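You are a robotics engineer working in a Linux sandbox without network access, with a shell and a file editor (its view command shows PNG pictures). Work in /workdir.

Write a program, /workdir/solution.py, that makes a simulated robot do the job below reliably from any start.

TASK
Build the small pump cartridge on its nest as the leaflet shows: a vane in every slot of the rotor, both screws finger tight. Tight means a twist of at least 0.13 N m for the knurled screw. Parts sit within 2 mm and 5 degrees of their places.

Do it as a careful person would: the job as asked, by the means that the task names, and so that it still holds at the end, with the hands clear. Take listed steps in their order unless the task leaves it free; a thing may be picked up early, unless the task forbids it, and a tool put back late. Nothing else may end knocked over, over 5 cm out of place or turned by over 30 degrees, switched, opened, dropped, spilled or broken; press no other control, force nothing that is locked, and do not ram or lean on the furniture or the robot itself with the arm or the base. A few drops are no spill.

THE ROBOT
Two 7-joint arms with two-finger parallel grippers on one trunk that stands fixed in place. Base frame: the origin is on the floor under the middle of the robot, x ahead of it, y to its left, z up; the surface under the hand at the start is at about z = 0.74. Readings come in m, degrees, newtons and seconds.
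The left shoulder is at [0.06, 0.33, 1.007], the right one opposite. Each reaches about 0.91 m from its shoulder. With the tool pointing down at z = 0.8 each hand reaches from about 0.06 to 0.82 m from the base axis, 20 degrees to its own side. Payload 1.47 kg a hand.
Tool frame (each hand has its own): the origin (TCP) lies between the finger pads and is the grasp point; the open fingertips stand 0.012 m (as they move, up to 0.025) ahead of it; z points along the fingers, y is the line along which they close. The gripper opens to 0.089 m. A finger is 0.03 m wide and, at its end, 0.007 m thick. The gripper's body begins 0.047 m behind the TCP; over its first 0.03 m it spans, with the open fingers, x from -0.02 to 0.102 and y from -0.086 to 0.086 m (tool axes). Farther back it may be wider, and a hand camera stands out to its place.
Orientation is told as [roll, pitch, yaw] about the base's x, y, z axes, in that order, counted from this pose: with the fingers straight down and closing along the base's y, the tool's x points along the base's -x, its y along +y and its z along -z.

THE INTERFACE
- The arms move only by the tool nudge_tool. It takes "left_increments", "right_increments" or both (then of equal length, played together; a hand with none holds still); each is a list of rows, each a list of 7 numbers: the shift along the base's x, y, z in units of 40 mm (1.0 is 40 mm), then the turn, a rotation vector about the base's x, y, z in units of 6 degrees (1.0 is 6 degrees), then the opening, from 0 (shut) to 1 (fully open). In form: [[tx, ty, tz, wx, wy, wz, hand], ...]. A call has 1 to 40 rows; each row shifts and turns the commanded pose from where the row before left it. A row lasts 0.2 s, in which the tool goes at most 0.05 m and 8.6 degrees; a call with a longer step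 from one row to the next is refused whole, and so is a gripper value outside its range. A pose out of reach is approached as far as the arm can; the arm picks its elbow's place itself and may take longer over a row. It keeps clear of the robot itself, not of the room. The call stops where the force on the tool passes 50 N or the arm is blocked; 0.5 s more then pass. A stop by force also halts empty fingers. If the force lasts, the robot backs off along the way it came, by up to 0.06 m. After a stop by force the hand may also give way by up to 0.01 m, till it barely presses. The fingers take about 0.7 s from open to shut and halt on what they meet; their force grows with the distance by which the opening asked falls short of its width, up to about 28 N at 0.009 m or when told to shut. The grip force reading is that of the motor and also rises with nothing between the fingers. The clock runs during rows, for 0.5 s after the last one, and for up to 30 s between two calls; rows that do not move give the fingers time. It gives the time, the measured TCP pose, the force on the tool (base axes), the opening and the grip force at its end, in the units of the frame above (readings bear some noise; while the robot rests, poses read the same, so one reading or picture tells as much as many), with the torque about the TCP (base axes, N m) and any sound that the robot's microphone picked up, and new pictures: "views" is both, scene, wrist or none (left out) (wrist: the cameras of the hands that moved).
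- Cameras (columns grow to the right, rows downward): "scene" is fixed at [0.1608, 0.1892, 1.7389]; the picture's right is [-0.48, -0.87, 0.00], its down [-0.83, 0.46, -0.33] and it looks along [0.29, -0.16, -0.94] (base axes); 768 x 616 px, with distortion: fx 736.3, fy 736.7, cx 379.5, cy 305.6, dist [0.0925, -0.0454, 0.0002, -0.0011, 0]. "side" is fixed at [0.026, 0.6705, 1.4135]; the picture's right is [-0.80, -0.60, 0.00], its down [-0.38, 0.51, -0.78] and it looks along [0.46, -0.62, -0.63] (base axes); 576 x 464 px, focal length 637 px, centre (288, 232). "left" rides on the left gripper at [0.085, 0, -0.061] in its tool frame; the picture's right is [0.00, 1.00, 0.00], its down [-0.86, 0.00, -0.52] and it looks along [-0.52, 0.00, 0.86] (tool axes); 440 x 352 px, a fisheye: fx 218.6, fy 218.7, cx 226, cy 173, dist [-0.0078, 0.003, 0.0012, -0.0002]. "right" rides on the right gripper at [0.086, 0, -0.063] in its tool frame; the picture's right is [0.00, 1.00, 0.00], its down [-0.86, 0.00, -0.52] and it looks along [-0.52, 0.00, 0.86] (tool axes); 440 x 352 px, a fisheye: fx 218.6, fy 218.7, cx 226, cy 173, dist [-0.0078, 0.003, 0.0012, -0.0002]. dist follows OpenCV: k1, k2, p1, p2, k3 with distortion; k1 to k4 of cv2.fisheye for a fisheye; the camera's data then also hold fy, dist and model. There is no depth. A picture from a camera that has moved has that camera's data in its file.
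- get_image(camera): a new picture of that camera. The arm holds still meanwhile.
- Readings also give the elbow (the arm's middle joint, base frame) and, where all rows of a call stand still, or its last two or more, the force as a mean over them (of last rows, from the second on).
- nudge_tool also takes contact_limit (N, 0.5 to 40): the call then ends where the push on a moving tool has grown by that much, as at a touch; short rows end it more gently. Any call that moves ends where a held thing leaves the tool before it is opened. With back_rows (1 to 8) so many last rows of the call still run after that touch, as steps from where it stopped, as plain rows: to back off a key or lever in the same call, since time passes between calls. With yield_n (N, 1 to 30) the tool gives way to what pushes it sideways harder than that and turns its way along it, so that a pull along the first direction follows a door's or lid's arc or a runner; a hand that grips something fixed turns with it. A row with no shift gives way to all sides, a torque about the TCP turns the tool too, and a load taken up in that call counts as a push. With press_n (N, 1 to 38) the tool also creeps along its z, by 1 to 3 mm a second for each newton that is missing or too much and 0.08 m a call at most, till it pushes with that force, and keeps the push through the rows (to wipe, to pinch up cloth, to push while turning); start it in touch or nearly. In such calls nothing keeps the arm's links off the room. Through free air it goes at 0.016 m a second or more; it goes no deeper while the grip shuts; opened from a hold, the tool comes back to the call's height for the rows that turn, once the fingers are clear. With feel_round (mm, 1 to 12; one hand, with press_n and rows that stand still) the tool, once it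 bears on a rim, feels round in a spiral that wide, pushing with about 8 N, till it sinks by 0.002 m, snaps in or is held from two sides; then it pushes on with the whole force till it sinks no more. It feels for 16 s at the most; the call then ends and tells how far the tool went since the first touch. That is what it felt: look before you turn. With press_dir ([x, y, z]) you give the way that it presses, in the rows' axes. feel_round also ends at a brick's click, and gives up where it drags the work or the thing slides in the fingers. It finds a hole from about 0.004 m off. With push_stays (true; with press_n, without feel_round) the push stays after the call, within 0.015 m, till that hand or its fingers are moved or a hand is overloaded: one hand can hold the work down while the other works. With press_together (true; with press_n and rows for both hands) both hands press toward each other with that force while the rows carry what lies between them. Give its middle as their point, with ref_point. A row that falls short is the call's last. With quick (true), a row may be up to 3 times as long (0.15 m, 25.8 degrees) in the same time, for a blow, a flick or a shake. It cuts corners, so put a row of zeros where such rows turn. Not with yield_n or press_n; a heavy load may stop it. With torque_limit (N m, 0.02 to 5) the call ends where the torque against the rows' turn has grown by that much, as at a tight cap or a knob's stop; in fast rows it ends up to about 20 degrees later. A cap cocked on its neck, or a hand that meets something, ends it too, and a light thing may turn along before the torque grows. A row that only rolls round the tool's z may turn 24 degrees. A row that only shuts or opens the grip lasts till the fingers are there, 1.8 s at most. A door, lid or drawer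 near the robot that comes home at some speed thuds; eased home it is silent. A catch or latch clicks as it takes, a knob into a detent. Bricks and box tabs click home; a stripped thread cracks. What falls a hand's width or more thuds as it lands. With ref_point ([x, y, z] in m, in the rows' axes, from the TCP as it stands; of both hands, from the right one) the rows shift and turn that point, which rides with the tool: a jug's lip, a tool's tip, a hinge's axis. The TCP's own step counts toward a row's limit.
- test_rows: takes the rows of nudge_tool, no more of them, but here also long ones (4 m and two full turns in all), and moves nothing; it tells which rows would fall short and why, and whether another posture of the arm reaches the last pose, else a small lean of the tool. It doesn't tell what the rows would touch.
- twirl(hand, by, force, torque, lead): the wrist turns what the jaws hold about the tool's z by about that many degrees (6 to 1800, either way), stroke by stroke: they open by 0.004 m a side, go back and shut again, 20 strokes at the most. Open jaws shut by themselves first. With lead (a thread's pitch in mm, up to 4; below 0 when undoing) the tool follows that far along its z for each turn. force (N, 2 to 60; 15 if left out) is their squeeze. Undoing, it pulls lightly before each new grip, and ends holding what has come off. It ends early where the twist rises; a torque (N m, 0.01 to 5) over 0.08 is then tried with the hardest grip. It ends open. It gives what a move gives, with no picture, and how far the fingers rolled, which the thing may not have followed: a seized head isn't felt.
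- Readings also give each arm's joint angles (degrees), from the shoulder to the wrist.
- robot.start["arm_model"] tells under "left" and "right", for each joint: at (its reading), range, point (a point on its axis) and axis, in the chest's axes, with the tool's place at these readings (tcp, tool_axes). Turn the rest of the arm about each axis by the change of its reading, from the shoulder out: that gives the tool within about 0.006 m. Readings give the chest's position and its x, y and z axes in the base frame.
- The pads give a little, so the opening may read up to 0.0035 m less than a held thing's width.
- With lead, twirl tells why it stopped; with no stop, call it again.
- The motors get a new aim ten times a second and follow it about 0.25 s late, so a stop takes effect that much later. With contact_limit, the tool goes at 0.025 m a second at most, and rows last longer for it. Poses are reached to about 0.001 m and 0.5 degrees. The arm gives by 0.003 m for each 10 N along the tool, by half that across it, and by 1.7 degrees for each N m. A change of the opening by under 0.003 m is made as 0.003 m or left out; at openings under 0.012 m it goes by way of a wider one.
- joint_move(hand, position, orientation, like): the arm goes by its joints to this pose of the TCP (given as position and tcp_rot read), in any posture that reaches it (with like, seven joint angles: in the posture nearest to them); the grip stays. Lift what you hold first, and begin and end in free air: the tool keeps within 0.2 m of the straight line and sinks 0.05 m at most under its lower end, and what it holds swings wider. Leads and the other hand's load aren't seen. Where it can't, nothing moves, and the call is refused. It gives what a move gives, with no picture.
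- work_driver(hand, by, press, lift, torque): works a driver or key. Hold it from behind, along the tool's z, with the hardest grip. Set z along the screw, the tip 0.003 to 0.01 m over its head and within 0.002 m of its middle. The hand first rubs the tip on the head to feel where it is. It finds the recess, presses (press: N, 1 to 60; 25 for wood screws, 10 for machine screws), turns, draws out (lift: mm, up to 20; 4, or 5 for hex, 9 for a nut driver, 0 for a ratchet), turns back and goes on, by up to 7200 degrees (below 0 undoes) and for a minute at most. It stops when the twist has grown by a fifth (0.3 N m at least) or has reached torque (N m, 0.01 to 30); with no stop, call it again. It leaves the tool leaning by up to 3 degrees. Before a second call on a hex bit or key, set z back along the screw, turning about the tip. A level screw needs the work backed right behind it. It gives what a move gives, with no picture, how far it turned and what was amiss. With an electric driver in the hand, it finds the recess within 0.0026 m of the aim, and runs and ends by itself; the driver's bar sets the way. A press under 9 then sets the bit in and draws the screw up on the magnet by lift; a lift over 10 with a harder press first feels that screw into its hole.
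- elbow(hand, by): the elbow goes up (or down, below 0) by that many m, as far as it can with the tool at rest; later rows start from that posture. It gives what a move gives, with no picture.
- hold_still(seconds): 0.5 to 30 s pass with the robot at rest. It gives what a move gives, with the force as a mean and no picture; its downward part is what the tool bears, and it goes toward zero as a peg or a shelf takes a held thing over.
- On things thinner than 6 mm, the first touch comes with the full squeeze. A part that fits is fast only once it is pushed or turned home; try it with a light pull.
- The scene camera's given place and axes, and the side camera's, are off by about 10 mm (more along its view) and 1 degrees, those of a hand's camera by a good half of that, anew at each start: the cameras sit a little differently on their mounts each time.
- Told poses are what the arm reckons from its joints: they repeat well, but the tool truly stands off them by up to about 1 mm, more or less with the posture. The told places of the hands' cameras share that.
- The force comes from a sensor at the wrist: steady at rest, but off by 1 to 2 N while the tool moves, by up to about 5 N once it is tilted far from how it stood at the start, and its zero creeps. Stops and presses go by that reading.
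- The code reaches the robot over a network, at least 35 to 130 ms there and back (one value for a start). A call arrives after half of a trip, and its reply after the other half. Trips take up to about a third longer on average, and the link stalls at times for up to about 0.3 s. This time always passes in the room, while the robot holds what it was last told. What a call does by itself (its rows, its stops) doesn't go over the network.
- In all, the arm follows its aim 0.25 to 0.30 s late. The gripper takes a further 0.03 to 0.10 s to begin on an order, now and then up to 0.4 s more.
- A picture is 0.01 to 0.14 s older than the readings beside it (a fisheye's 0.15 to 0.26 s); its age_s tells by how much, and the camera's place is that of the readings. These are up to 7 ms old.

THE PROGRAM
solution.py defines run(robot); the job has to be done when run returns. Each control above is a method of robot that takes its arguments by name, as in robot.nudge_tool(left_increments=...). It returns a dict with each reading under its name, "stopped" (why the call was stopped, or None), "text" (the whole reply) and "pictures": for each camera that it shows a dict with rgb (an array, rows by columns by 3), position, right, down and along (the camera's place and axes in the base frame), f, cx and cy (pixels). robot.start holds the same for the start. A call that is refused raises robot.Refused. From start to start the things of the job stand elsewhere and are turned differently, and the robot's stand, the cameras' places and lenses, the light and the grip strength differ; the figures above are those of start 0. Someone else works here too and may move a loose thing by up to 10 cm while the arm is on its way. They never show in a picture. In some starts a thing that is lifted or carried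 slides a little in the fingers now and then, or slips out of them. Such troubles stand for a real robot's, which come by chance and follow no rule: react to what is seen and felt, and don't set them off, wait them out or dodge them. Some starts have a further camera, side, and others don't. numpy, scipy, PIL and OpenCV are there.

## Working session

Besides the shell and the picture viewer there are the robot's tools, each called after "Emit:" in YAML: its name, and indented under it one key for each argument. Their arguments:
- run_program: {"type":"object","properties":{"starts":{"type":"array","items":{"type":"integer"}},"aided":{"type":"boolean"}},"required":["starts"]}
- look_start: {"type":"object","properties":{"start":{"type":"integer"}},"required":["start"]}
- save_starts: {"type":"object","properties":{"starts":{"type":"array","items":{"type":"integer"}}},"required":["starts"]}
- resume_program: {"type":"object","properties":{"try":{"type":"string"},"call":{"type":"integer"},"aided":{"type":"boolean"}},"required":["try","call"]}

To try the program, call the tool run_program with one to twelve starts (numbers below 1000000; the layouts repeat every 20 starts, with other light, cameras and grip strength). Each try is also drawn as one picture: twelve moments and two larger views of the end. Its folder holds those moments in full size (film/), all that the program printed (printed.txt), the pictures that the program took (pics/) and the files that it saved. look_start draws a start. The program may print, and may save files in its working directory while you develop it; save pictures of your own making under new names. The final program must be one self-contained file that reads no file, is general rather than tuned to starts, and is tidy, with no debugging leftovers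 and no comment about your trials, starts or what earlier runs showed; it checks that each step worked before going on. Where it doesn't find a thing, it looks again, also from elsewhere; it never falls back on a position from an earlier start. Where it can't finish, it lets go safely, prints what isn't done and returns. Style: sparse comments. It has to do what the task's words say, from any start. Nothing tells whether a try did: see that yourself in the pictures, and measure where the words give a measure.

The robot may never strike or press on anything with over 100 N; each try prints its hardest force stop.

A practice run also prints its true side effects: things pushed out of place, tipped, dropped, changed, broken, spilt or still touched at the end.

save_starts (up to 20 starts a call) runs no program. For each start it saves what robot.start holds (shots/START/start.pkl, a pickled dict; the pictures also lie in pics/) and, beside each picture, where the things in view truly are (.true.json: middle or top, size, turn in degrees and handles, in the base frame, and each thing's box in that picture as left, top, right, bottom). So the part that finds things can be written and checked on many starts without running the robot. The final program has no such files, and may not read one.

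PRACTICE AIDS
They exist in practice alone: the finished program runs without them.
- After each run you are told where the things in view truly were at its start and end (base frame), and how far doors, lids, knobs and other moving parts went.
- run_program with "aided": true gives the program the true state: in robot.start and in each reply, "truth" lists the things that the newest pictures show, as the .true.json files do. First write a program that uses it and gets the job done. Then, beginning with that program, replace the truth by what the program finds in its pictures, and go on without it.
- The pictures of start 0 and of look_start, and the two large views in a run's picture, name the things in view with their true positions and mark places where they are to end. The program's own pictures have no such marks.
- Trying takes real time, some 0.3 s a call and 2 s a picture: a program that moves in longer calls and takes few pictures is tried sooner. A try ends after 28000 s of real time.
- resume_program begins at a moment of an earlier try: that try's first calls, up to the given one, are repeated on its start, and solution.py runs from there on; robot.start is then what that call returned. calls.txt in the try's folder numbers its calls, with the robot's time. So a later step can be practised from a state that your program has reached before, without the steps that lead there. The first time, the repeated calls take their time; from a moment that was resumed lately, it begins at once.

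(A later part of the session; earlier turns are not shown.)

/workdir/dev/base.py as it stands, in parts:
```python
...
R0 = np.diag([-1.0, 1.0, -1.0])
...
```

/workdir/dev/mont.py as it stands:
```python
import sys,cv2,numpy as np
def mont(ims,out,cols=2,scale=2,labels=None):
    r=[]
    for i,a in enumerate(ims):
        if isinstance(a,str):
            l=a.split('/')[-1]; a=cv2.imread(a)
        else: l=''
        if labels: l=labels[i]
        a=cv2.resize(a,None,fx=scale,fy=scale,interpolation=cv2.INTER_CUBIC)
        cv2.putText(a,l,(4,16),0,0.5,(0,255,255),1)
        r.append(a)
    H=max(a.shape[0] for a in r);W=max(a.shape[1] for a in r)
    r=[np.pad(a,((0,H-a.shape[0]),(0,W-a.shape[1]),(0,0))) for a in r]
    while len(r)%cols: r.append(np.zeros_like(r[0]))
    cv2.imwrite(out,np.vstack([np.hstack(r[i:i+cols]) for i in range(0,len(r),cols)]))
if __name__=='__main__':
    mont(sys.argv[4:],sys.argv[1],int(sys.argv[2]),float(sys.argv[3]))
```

View /workdir/v/a.png

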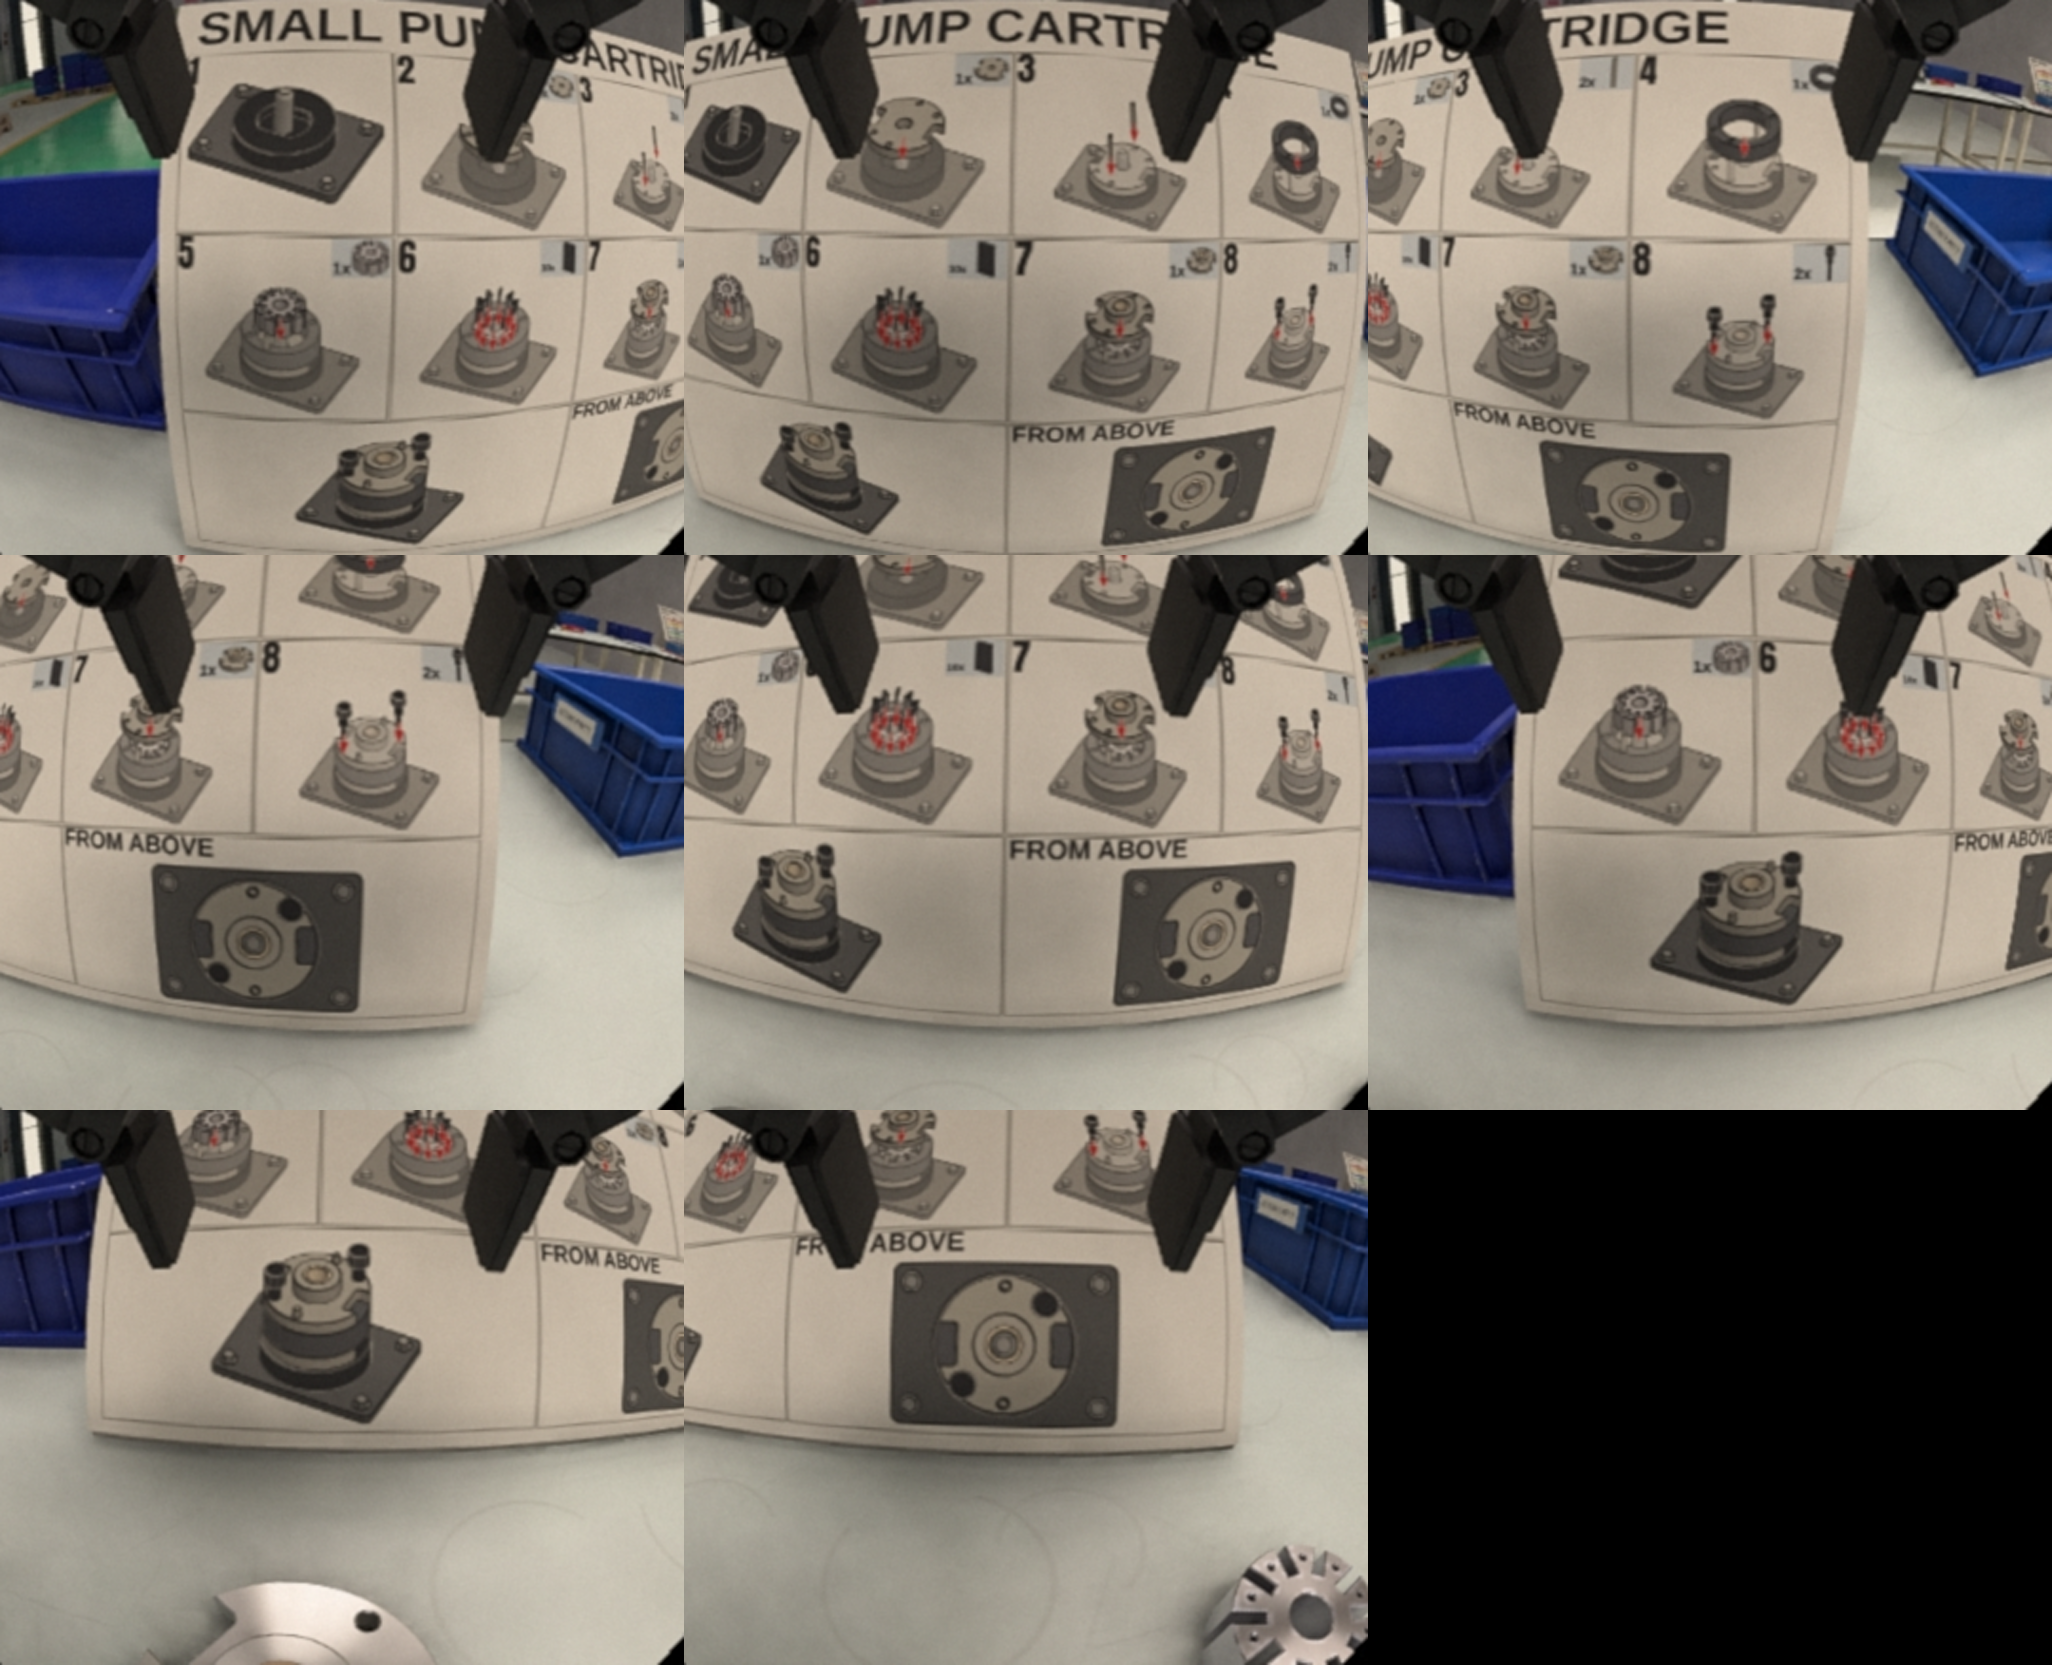

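View /workdir/v/b.png

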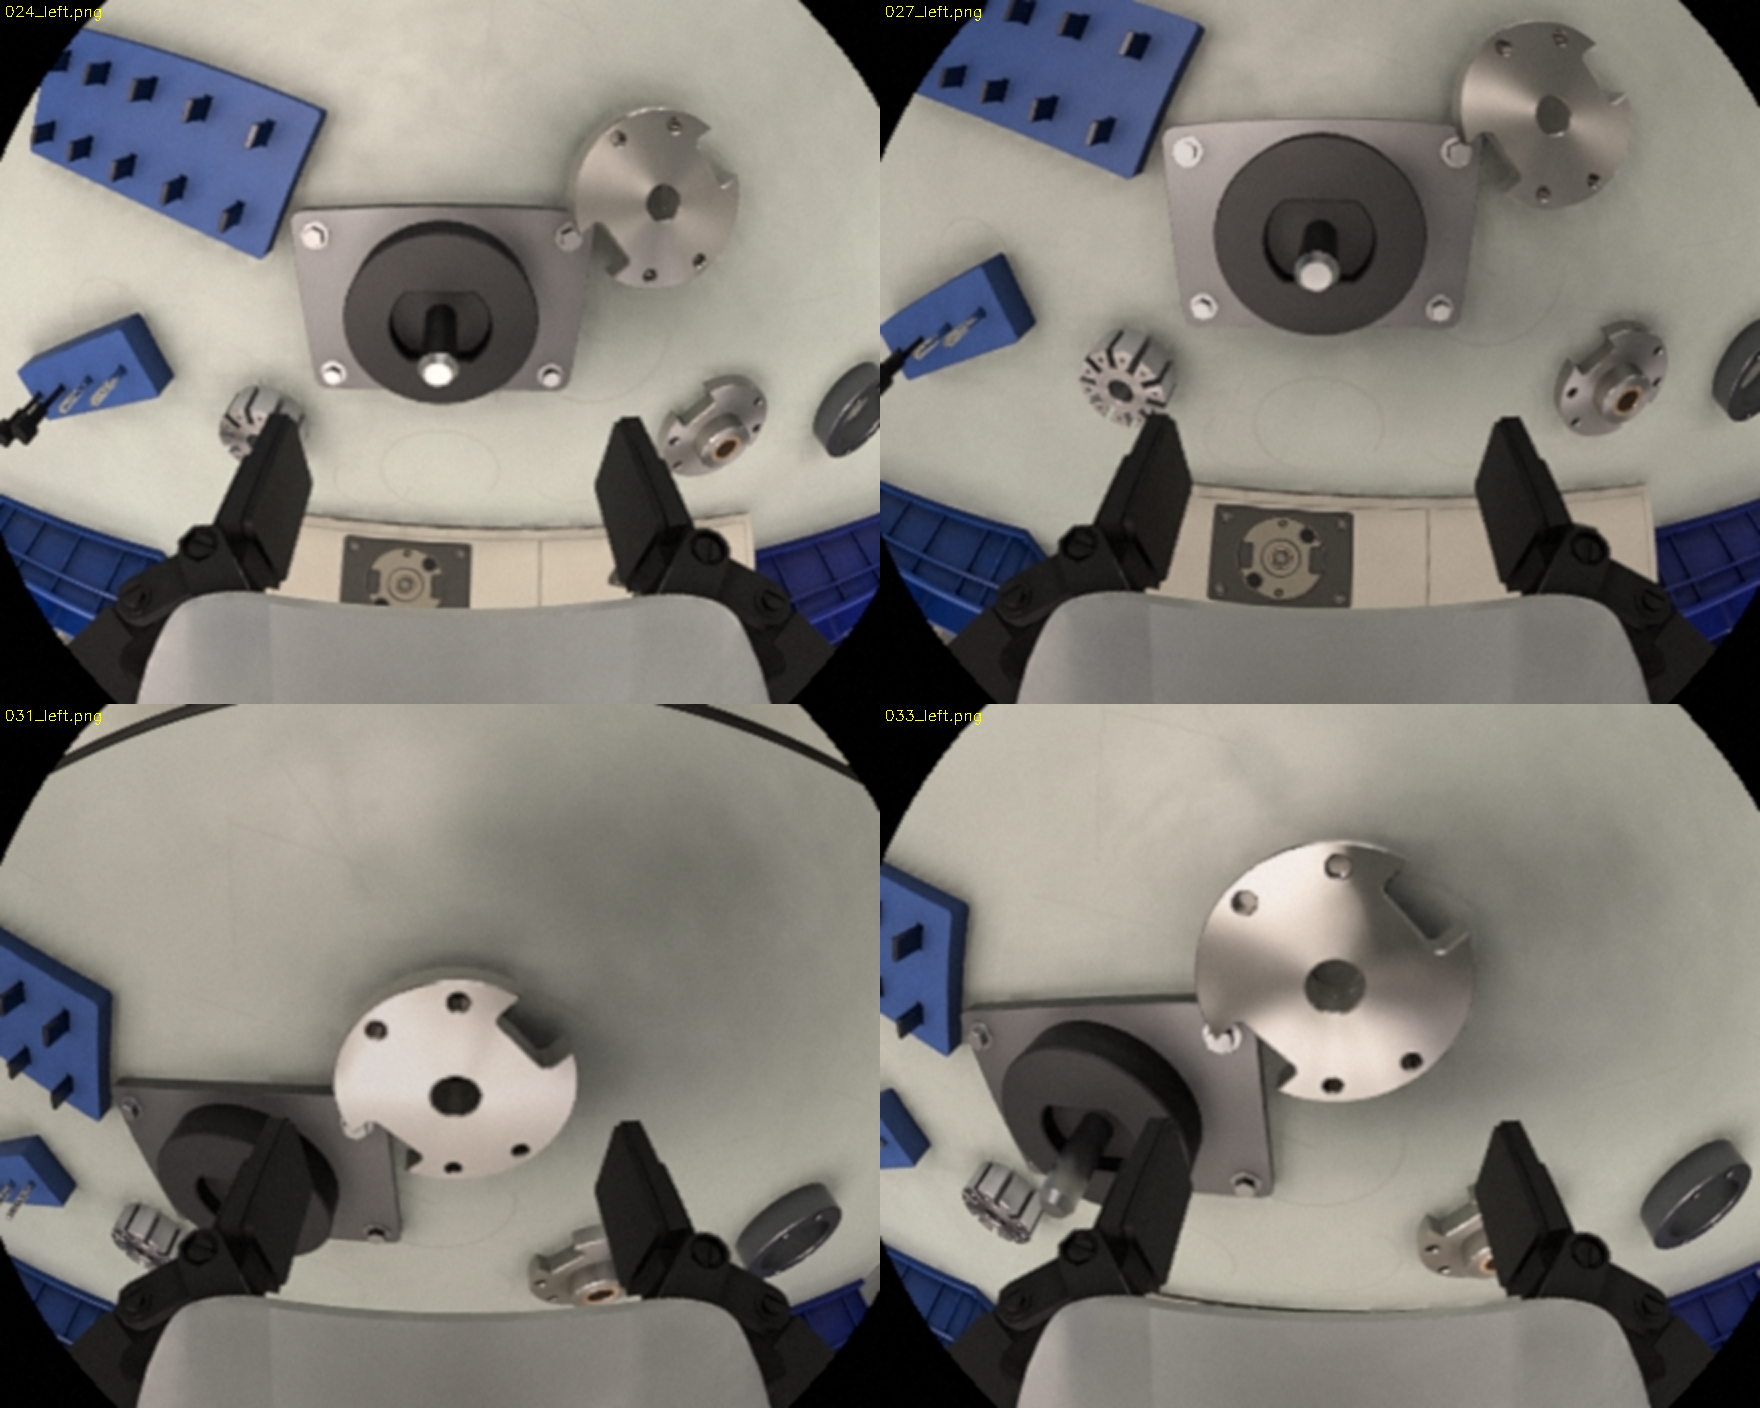

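```bash
cd /workdir/dev; python3 -c "
from mont import *
import pickle
L=pickle.load(open('../runs/003_start0/log.pkl','rb'))
print(L[0][2]['text'], L[0][2]['taken'])
for i,(t,c,r) in enumerate(L):
    p=r['pictures'][c]
    tr={x['name'].split()[-1]:x['centre'] for x in r['truth']} if isinstance(r['truth'],list) else r['truth']
    print(i,t,c,p['position'],p['along'],tr.get('plate'),tr.get('ring'),tr.get('rotor'))
def m(ix,o,cols=3,s=1.5): mont([L[i][2]['pictures'][L[i][1]]['rgb'][:300,...,::-1].copy() for i in ix],o,cols,s,[f'{i} {L[i][0]}' for i in ix])
m([9,10,11,13,15,16,17,18,21],'../v/a.png')
m([32,34,35,36,37,38,39,40,41],'../v/b.png')
"
```

```text
taken 
0 nest left [0.4108 0.0579 0.932 ] [ 0.5161  0.002  -0.8565] [0.439, 0.147, 0.75] [0.578, 0.389, 0.752] [0.582, -0.06, 0.752]
1 nest left [ 0.4358 -0.0021  0.9317] [ 0.3645  0.3659 -0.8563] [0.439, 0.147, 0.75] [0.578, 0.389, 0.752] [0.582, -0.06, 0.752]
2 nest left [ 0.4962 -0.0269  0.9318] [-0.0017  0.5172 -0.8559] [0.439, 0.147, 0.75] [0.578, 0.389, 0.752] [0.582, -0.06, 0.752]
3 nest left [ 0.5564 -0.0021  0.9319] [-0.3667  0.3647 -0.8558] [0.439, 0.147, 0.75] [0.578, 0.389, 0.752] [0.582, -0.06, 0.752]
4 nest left [0.4357 0.1181 0.9318] [ 0.3673 -0.3662 -0.855 ] [0.439, 0.147, 0.75] [0.578, 0.389, 0.752] [0.582, -0.06, 0.752]
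5 nest left [0.4726 0.1416 0.9311] [ 0.1481 -0.4986 -0.854 ] [0.439, 0.147, 0.75] [0.578, 0.389, 0.752] [0.582, -0.06, 0.752]
6 nest left [0.4722 0.1406 0.9312] [ 0.1472 -0.4963 -0.8556] [0.439, 0.147, 0.75] [0.578, 0.389, 0.752] [0.582, -0.06, 0.752]
7 nest left [ 0.5395 -0.0157  0.9206] [ 0.2525  0.4549 -0.854 ] [0.439, 0.147, 0.75] [0.578, 0.389, 0.752] [0.582, -0.06, 0.752]
8 nest left [ 0.5359 -0.016   0.9419] [-0.1352  0.4558 -0.8798] [0.439, 0.147, 0.75] [0.578, 0.389, 0.752] [0.582, -0.06, 0.752]
9 nest left [ 0.4415 -0.0154  0.8718] [ 0.7816  0.4537 -0.428 ] [0.439, 0.147, 0.75] [0.578, 0.389, 0.752] [0.582, -0.06, 0.752]
10 nest left [ 0.52   -0.0156  0.8859] [ 0.2493  0.4547 -0.8551] [0.439, 0.147, 0.75] [0.578, 0.389, 0.752] [0.582, -0.06, 0.752]
11 nest left [0.5705 0.0826 0.8858] [-0.4501  0.2507 -0.8572] [0.439, 0.147, 0.75] [0.578, 0.389, 0.752] [0.582, -0.06, 0.752]
12 nest left [0.4211 0.0334 0.8858] [ 0.452  -0.2485 -0.8567] [0.439, 0.147, 0.75] [0.578, 0.389, 0.752] [0.582, -0.06, 0.752]
13 plate left [0.514  0.1698 0.8328] [-0.4502  0.2351 -0.8614] [0.439, 0.147, 0.75] [0.578, 0.389, 0.752] [0.582, -0.06, 0.752]
14 plate left [0.5149 0.1925 0.8409] [-0.4524  0.2507 -0.8558] [0.439, 0.147, 0.75] [0.578, 0.389, 0.752] [0.582, -0.06, 0.752]
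15 plate left [0.3707 0.0749 0.8084] [ 0.7815  0.455  -0.4269] [0.441, 0.139, 0.75] [0.578, 0.389, 0.752] [0.582, -0.06, 0.752]
16 plate left [0.338  0.1456 0.8081] [ 0.8744 -0.229  -0.4278] [0.441, 0.139, 0.75] [0.578, 0.389, 0.752] [0.582, -0.06, 0.752]
17 cover left [0.6128 0.1616 0.8392] [ 0.2356  0.4545 -0.859 ] [0.441, 0.139, 0.75] [0.578, 0.389, 0.752] [0.582, -0.06, 0.752]
18 cover left [0.5073 0.1873 0.8234] [ 0.8885  0.1646 -0.4284] [0.441, 0.139, 0.75] [0.578, 0.389, 0.752] [0.582, -0.06, 0.752]
19 ring left [0.6031 0.3159 0.8355] [ 0.2372  0.466  -0.8524] [0.441, 0.139, 0.75] [0.578, 0.389, 0.752] [0.582, -0.06, 0.752]
20 ring left [0.6544 0.4113 0.8355] [-0.4526  0.2413 -0.8585] [0.441, 0.139, 0.75] [0.581, 0.389, 0.752] [0.582, -0.06, 0.752]
21 ring left [0.5194 0.3155 0.8227] [ 0.7813  0.4556 -0.4267] [0.441, 0.139, 0.75] [0.581, 0.389, 0.752] [0.582, -0.06, 0.752]
22 nest right [0.4098 0.058  0.9329] [ 5.133e-01  3.000e-04 -8.582e-01] [0.441, 0.139, 0.75] [0.581, 0.389, 0.752] [0.582, -0.06, 0.752]
23 nest right [ 0.4349 -0.0028  0.9328] [ 0.3651  0.366  -0.856 ] [0.441, 0.139, 0.75] [0.581, 0.389, 0.752] [0.582, -0.06, 0.752]
24 nest right [ 0.4748 -0.0241  0.9329] [ 0.1191  0.5009 -0.8573] [0.441, 0.139, 0.75] [0.581, 0.389, 0.752] [0.582, -0.06, 0.752]
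25 nest right [ 0.4763 -0.0264  0.9325] [ 0.1186  0.5011 -0.8573] [0.441, 0.139, 0.75] [0.581, 0.389, 0.752] [0.582, -0.06, 0.752]
26 nest right [0.5146 0.1419 0.932 ] [-0.1147 -0.5047 -0.8556] [0.441, 0.139, 0.75] [0.581, 0.389, 0.752] [0.582, -0.06, 0.752]
27 nest right [0.5685 0.1034 0.9324] [-0.4373 -0.2741 -0.8565] [0.441, 0.139, 0.75] [0.581, 0.389, 0.752] [0.582, -0.06, 0.752]
28 nest right [0.5794 0.0382 0.9326] [-0.5016  0.1155 -0.8574] [0.441, 0.139, 0.75] [0.581, 0.389, 0.752] [0.582, -0.06, 0.752]
29 nest right [0.5355 0.1312 0.9222] [ 0.2712 -0.4379 -0.8572] [0.441, 0.139, 0.75] [0.581, 0.389, 0.752] [0.582, -0.06, 0.752]
30 nest right [0.5324 0.1311 0.9452] [-0.1143 -0.4377 -0.8918] [0.441, 0.139, 0.75] [0.581, 0.389, 0.752] [0.582, -0.06, 0.752]
31 nest right [0.4367 0.131  0.8699] [ 0.796  -0.438  -0.4178] [0.441, 0.139, 0.75] [0.581, 0.389, 0.752] [0.582, -0.06, 0.752]
32 rotor right [0.6034 0.0148 0.8361] [ 0.2668 -0.4394 -0.8577] [0.441, 0.139, 0.75] [0.581, 0.389, 0.752] [0.587, -0.058, 0.752]
33 rotor right [0.6222 0.0141 0.8326] [ 0.2708 -0.4385 -0.857 ] [0.441, 0.139, 0.75] [0.581, 0.389, 0.752] [0.587, -0.058, 0.752]
34 rotor right [0.5417 0.0141 0.8273] [ 0.7588 -0.4379 -0.4822] [0.441, 0.139, 0.75] [0.581, 0.389, 0.752] [0.587, -0.058, 0.752]
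35 vanes right [ 0.4252 -0.0636  0.8433] [ 0.0333 -0.5167 -0.8555] [0.441, 0.139, 0.75] [0.581, 0.389, 0.752] [0.587, -0.058, 0.752]
36 vanes right [ 0.2954 -0.0875  0.8431] [ 0.5156  0.0302 -0.8563] [0.441, 0.139, 0.75] [0.581, 0.389, 0.752] [0.587, -0.058, 0.752]
37 vanes right [ 0.3772 -0.0387  0.8207] [ 0.5014 -0.7586 -0.416 ] [0.441, 0.139, 0.75] [0.581, 0.389, 0.752] [0.587, -0.058, 0.752]
38 vanes right [ 0.2715 -0.1306  0.8198] [ 0.761   0.5014 -0.4118] [0.441, 0.139, 0.75] [0.581, 0.389, 0.752] [0.587, -0.058, 0.752]
39 pins right [ 0.4881 -0.1451  0.8469] [ 0.8799 -0.2355 -0.4128] [0.441, 0.139, 0.75] [0.581, 0.389, 0.752] [0.587, -0.058, 0.752]
40 pins right [ 0.5064 -0.1796  0.8447] [ 0.8738 -0.244  -0.4207] [0.441, 0.139, 0.75] [0.581, 0.389, 0.752] [0.587, -0.058, 0.752]
41 pins right [ 0.5471 -0.1287  0.8827] [ 0.3715 -0.3563 -0.8573] [0.441, 0.139, 0.75] [0.581, 0.389, 0.752] [0.587, -0.058, 0.752]
42 grip right [ 0.3549 -0.227   0.9641] [ 0.27   -0.4363 -0.8584] [0.441, 0.139, 0.75] [0.581, 0.389, 0.752] [0.587, -0.058, 0.752]
43 grip right [ 0.3549 -0.227   0.9641] [ 0.27   -0.4363 -0.8584] [0.441, 0.139, 0.75] [0.581, 0.389, 0.752] [0.587, -0.058, 0.752]
44 grip right [ 0.3549 -0.227   0.9641] [ 0.27   -0.4363 -0.8584] [0.441, 0.139, 0.75] [0.581, 0.389, 0.752] [0.587, -0.058, 0.752]
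45 grip right [ 0.3549 -0.227   0.9641] [ 0.27   -0.4363 -0.8584] [0.441, 0.139, 0.75] [0.581, 0.389, 0.752] [0.587, -0.058, 0.752]
46 grip right [ 0.3549 -0.227   0.9641] [ 0.27   -0.4363 -0.8584] [0.441, 0.139, 0.75] [0.581, 0.389, 0.752] [0.587, -0.058, 0.752]
```

View /workdir/v/a.png

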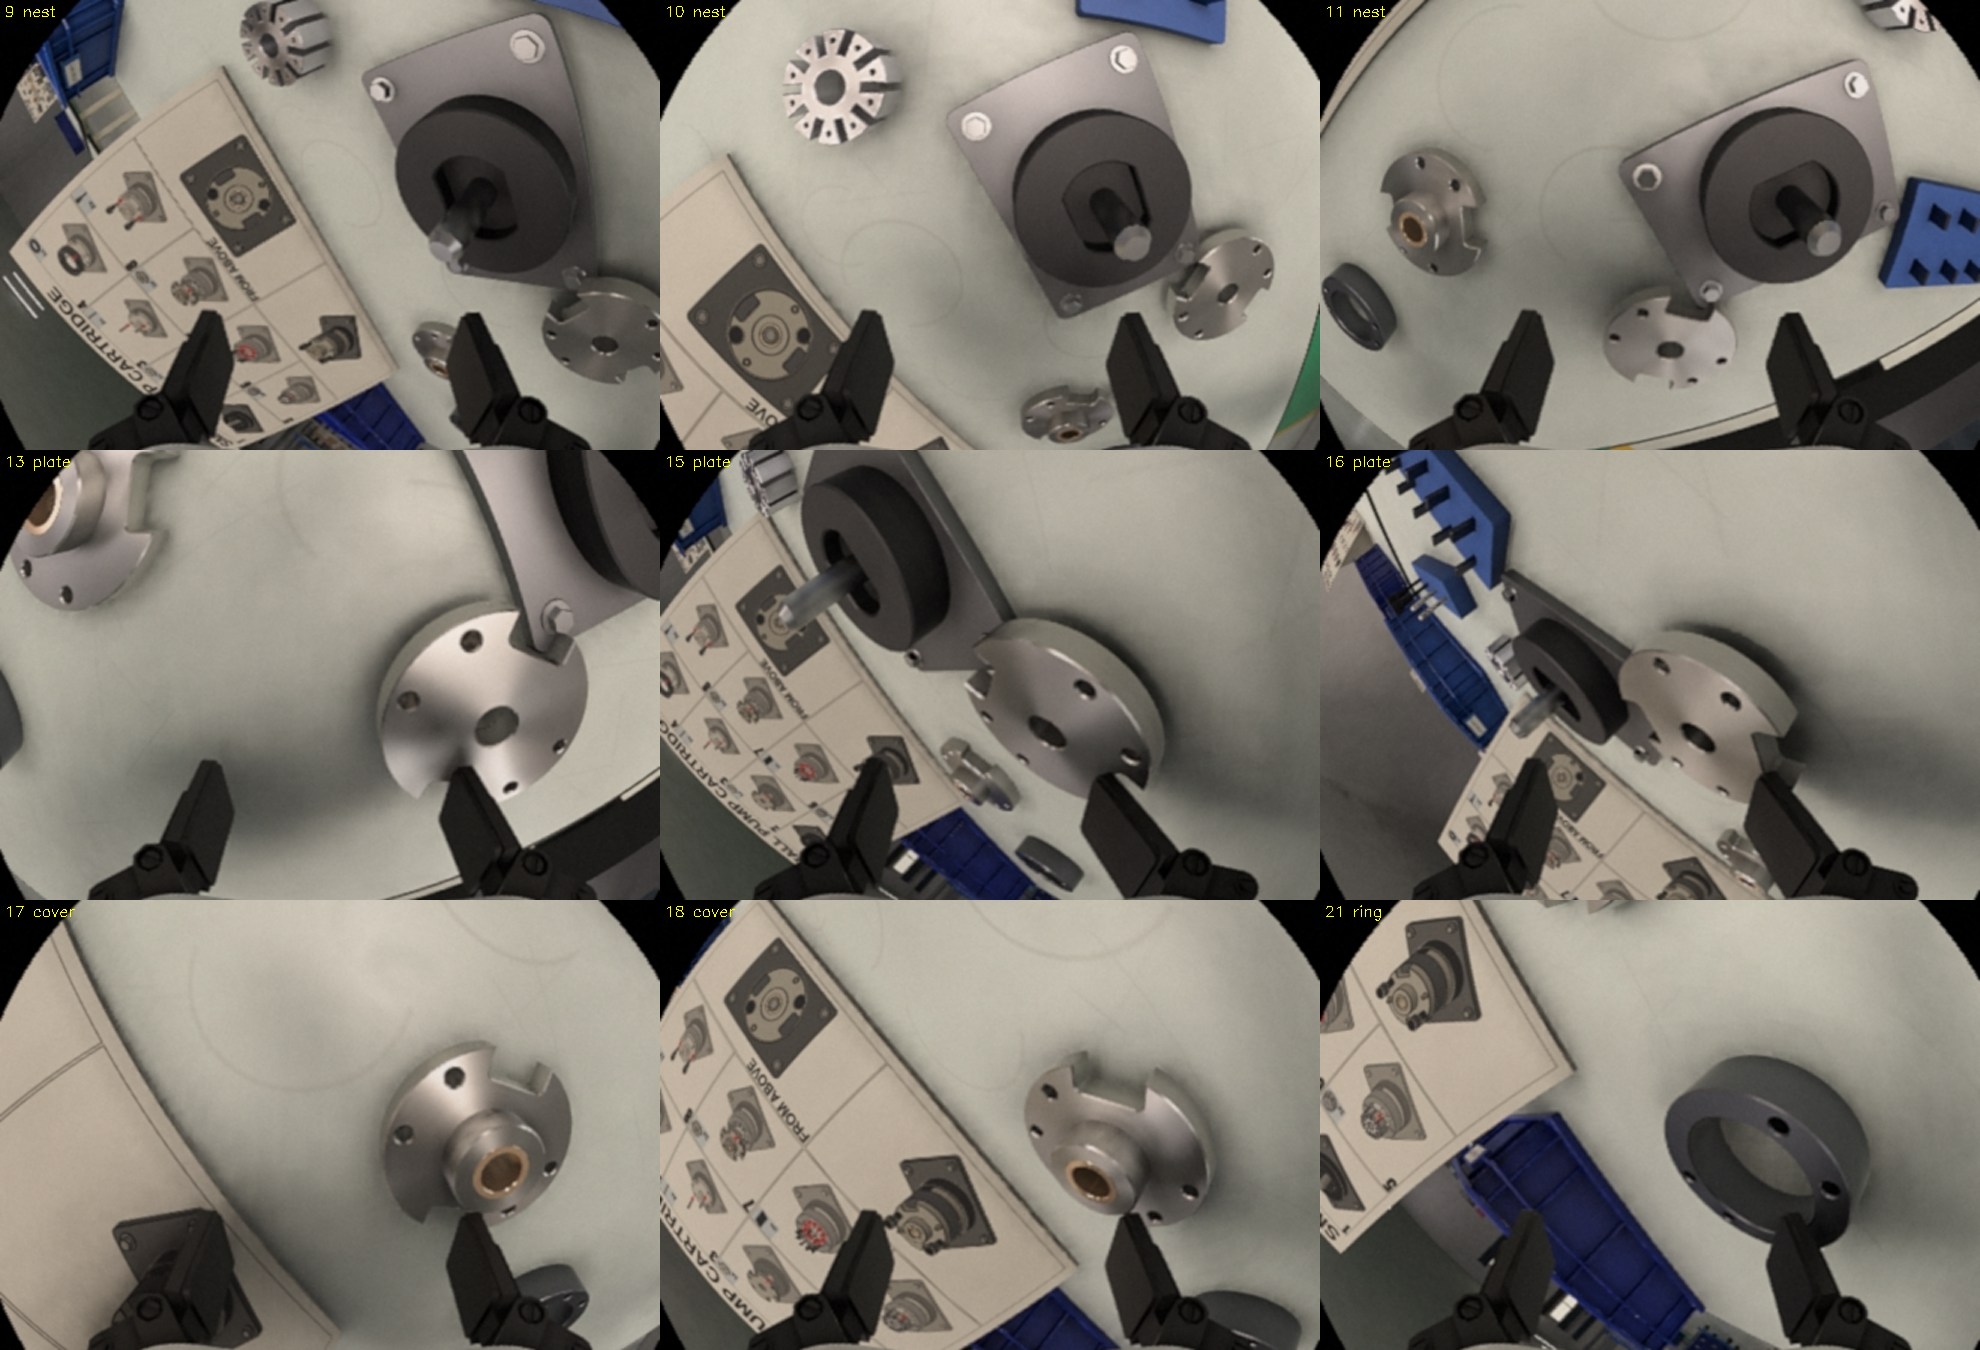

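View /workdir/v/b.png

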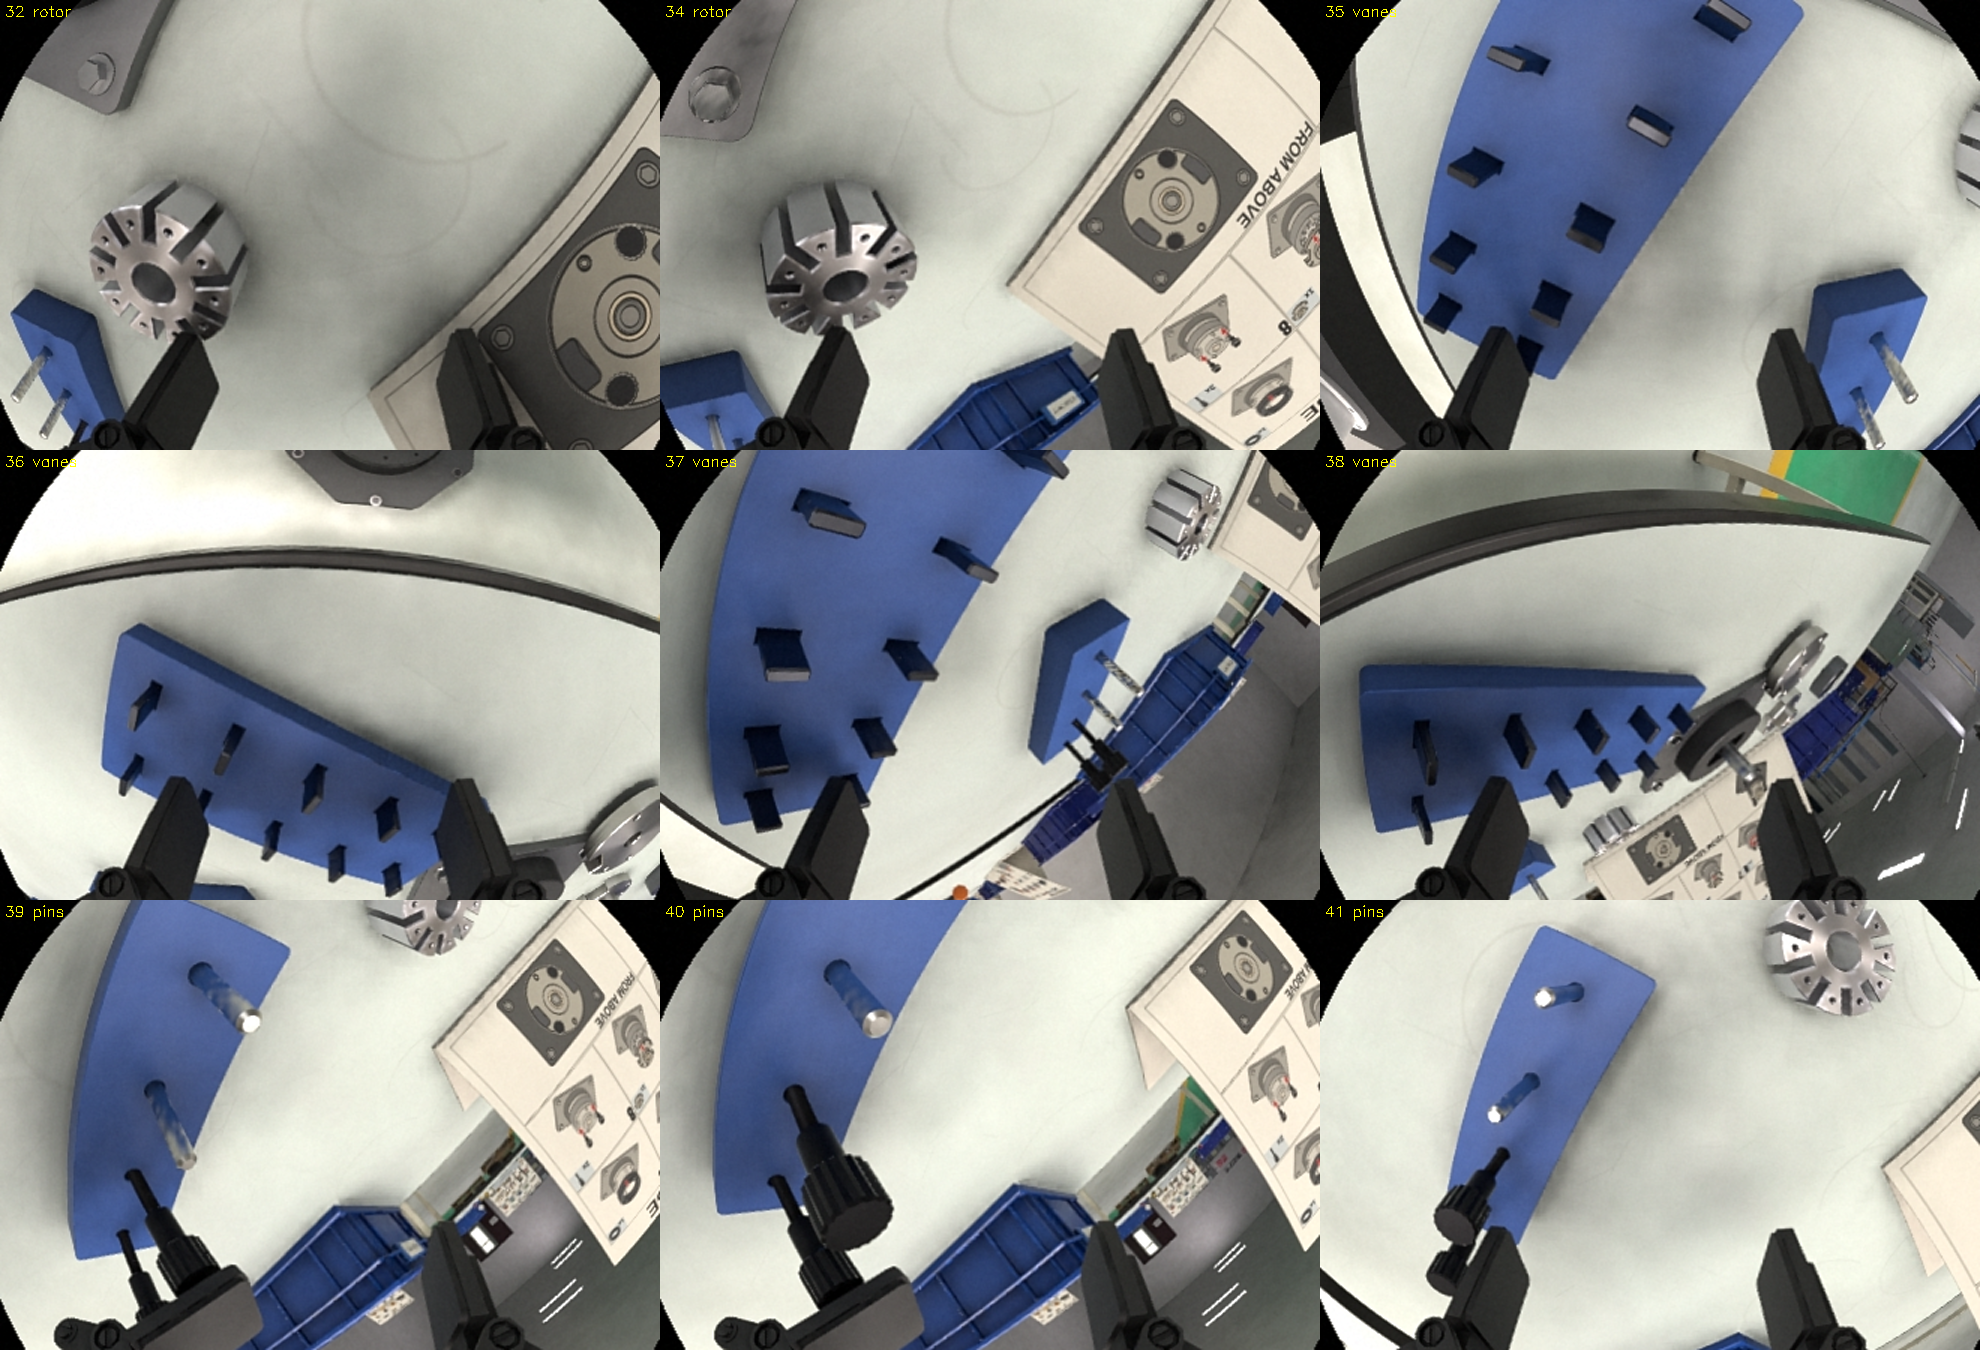

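```bash
cd /workdir/dev; cat > cam.py <<'EOF'
import numpy as np, cv2, pickle, json, glob
from scipy.spatial.transform import Rotation as Rot
class View:
    def __init__(s, pic):
        s.rgb=np.asarray(pic['rgb']); s.img=s.rgb.astype(np.float32)
        M=np.column_stack([pic['right'],pic['down'],pic['along']]); u,_,vt=np.linalg.svd(M)
        s.R0=u@vt; s.p0=np.array(pic['position'],float); s.R=s.R0; s.p=s.p0
        s.f=np.array([pic['f'],pic.get('fy',pic['f'])]); s.c=np.array([pic['cx'],pic['cy']],float)
        s.k=np.array(pic.get('dist',[0]*5),float); s.fish=pic.get('model')=='fisheye'
    def fix(s,m):
        s.R=s.R0@Rot.from_rotvec(m[3:6]).as_matrix(); s.p=s.p0+s.R0@m[:3]; return s
    def project(s,P):
        q=(P-s.p)@s.R; k=s.k
        if s.fish:
            r=np.hypot(q[...,0],q[...,1])+1e-12; t=np.arctan2(r,q[...,2]); t2=t*t
            d=t*(1+t2*(k[0]+t2*(k[1]+t2*(k[2]+t2*k[3]))))/r
            return q[...,:2]*d[...,None]*s.f+s.c
        x=q[...,0]/q[...,2]; y=q[...,1]/q[...,2]; r2=x*x+y*y; d=1+r2*(k[0]+r2*(k[1]+r2*k[4]))
        return np.stack([x*d+2*k[2]*x*y+k[3]*(r2+2*x*x),y*d+k[2]*(r2+2*y*y)+2*k[3]*x*y],-1)*s.f+s.c
    def ray(s,u,v):
        K=np.array([[s.f[0],0,s.c[0]],[0,s.f[1],s.c[1]],[0,0,1]]); pt=np.array([[[u,v]]],float)
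        x,y=(cv2.fisheye.undistortPoints(pt,K,s.k) if s.fish else cv2.undistortPoints(pt,K,s.k))[0,0]
        d=s.R@[x,y,1]; return d/np.linalg.norm(d)
    def plane(s,o,a,b,ha,hb,res):
        i=np.arange(-ha,ha+1e-9,res); j=np.arange(-hb,hb+1e-9,res)
        P=np.array(o)+i[None,:,None]*np.array(a)-j[:,None,None]*np.array(b)
        uv=s.project(P).astype(np.float32)
        return cv2.remap(s.rgb,uv[...,0],uv[...,1],cv2.INTER_CUBIC)
    def ortho(s,x,y,z,yaw,h,res):
        c,n=np.cos(np.radians(yaw)),np.sin(np.radians(yaw))
        return s.plane([x,y,z],[c,n,0],[-n,c,0],h,h,res)
def grid(im,res,step=0.01):
    im=np.ascontiguousarray(im[...,::-1]); H,W=im.shape[:2]; s=step/res
    for i in range(-30,31):
        for j in range(-30,31):
            cv2.drawMarker(im,(int(round((W-1)/2+i*s)),int(round((H-1)/2+j*s))),(0,0,255) if i==j==0 else (0,255,0),0,5)
    return im
def load(run):
    L=pickle.load(open(f'/workdir/runs/{run}/log.pkl','rb'))
    out=[]
    for t,c,r in L:
        v=View(r['pictures'][c]); v.cam=c; v.tag=t; out.append(v)
    return out
EOF
python3 -c "
from cam import *; from mont import *
A=load('002_start0');B=load('003_start0')
r=0.0003
ims=[grid(A[9].ortho(.495,.057,.746,-90,.07,r),r),grid(A[9].ortho(.495,.057,.766,-90,.07,r),r),grid(B[24].ortho(.495,.057,.766,-90,.07,r),r)]
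r=0.0002
ims+=[grid(A[11].ortho(.439,.147,.761,-46,.046,r),r),grid(A[15].ortho(.578,.389,.764,142,.046,r),r),grid(A[17].ortho(.582,-.06,.764,71,.046,r),r)]
mont(ims,'../v/a.png',3,1)
ims=[B[35].rgb[60:110,195:245],B[37].rgb[20:70,85:145],B[37].rgb[110:160,55:110],A[22].rgb[45:95,85:135]]
mont([i[...,::-1].copy() for i in ims],'../v/b.png',4,6)
"
```

```text
(no output)
```

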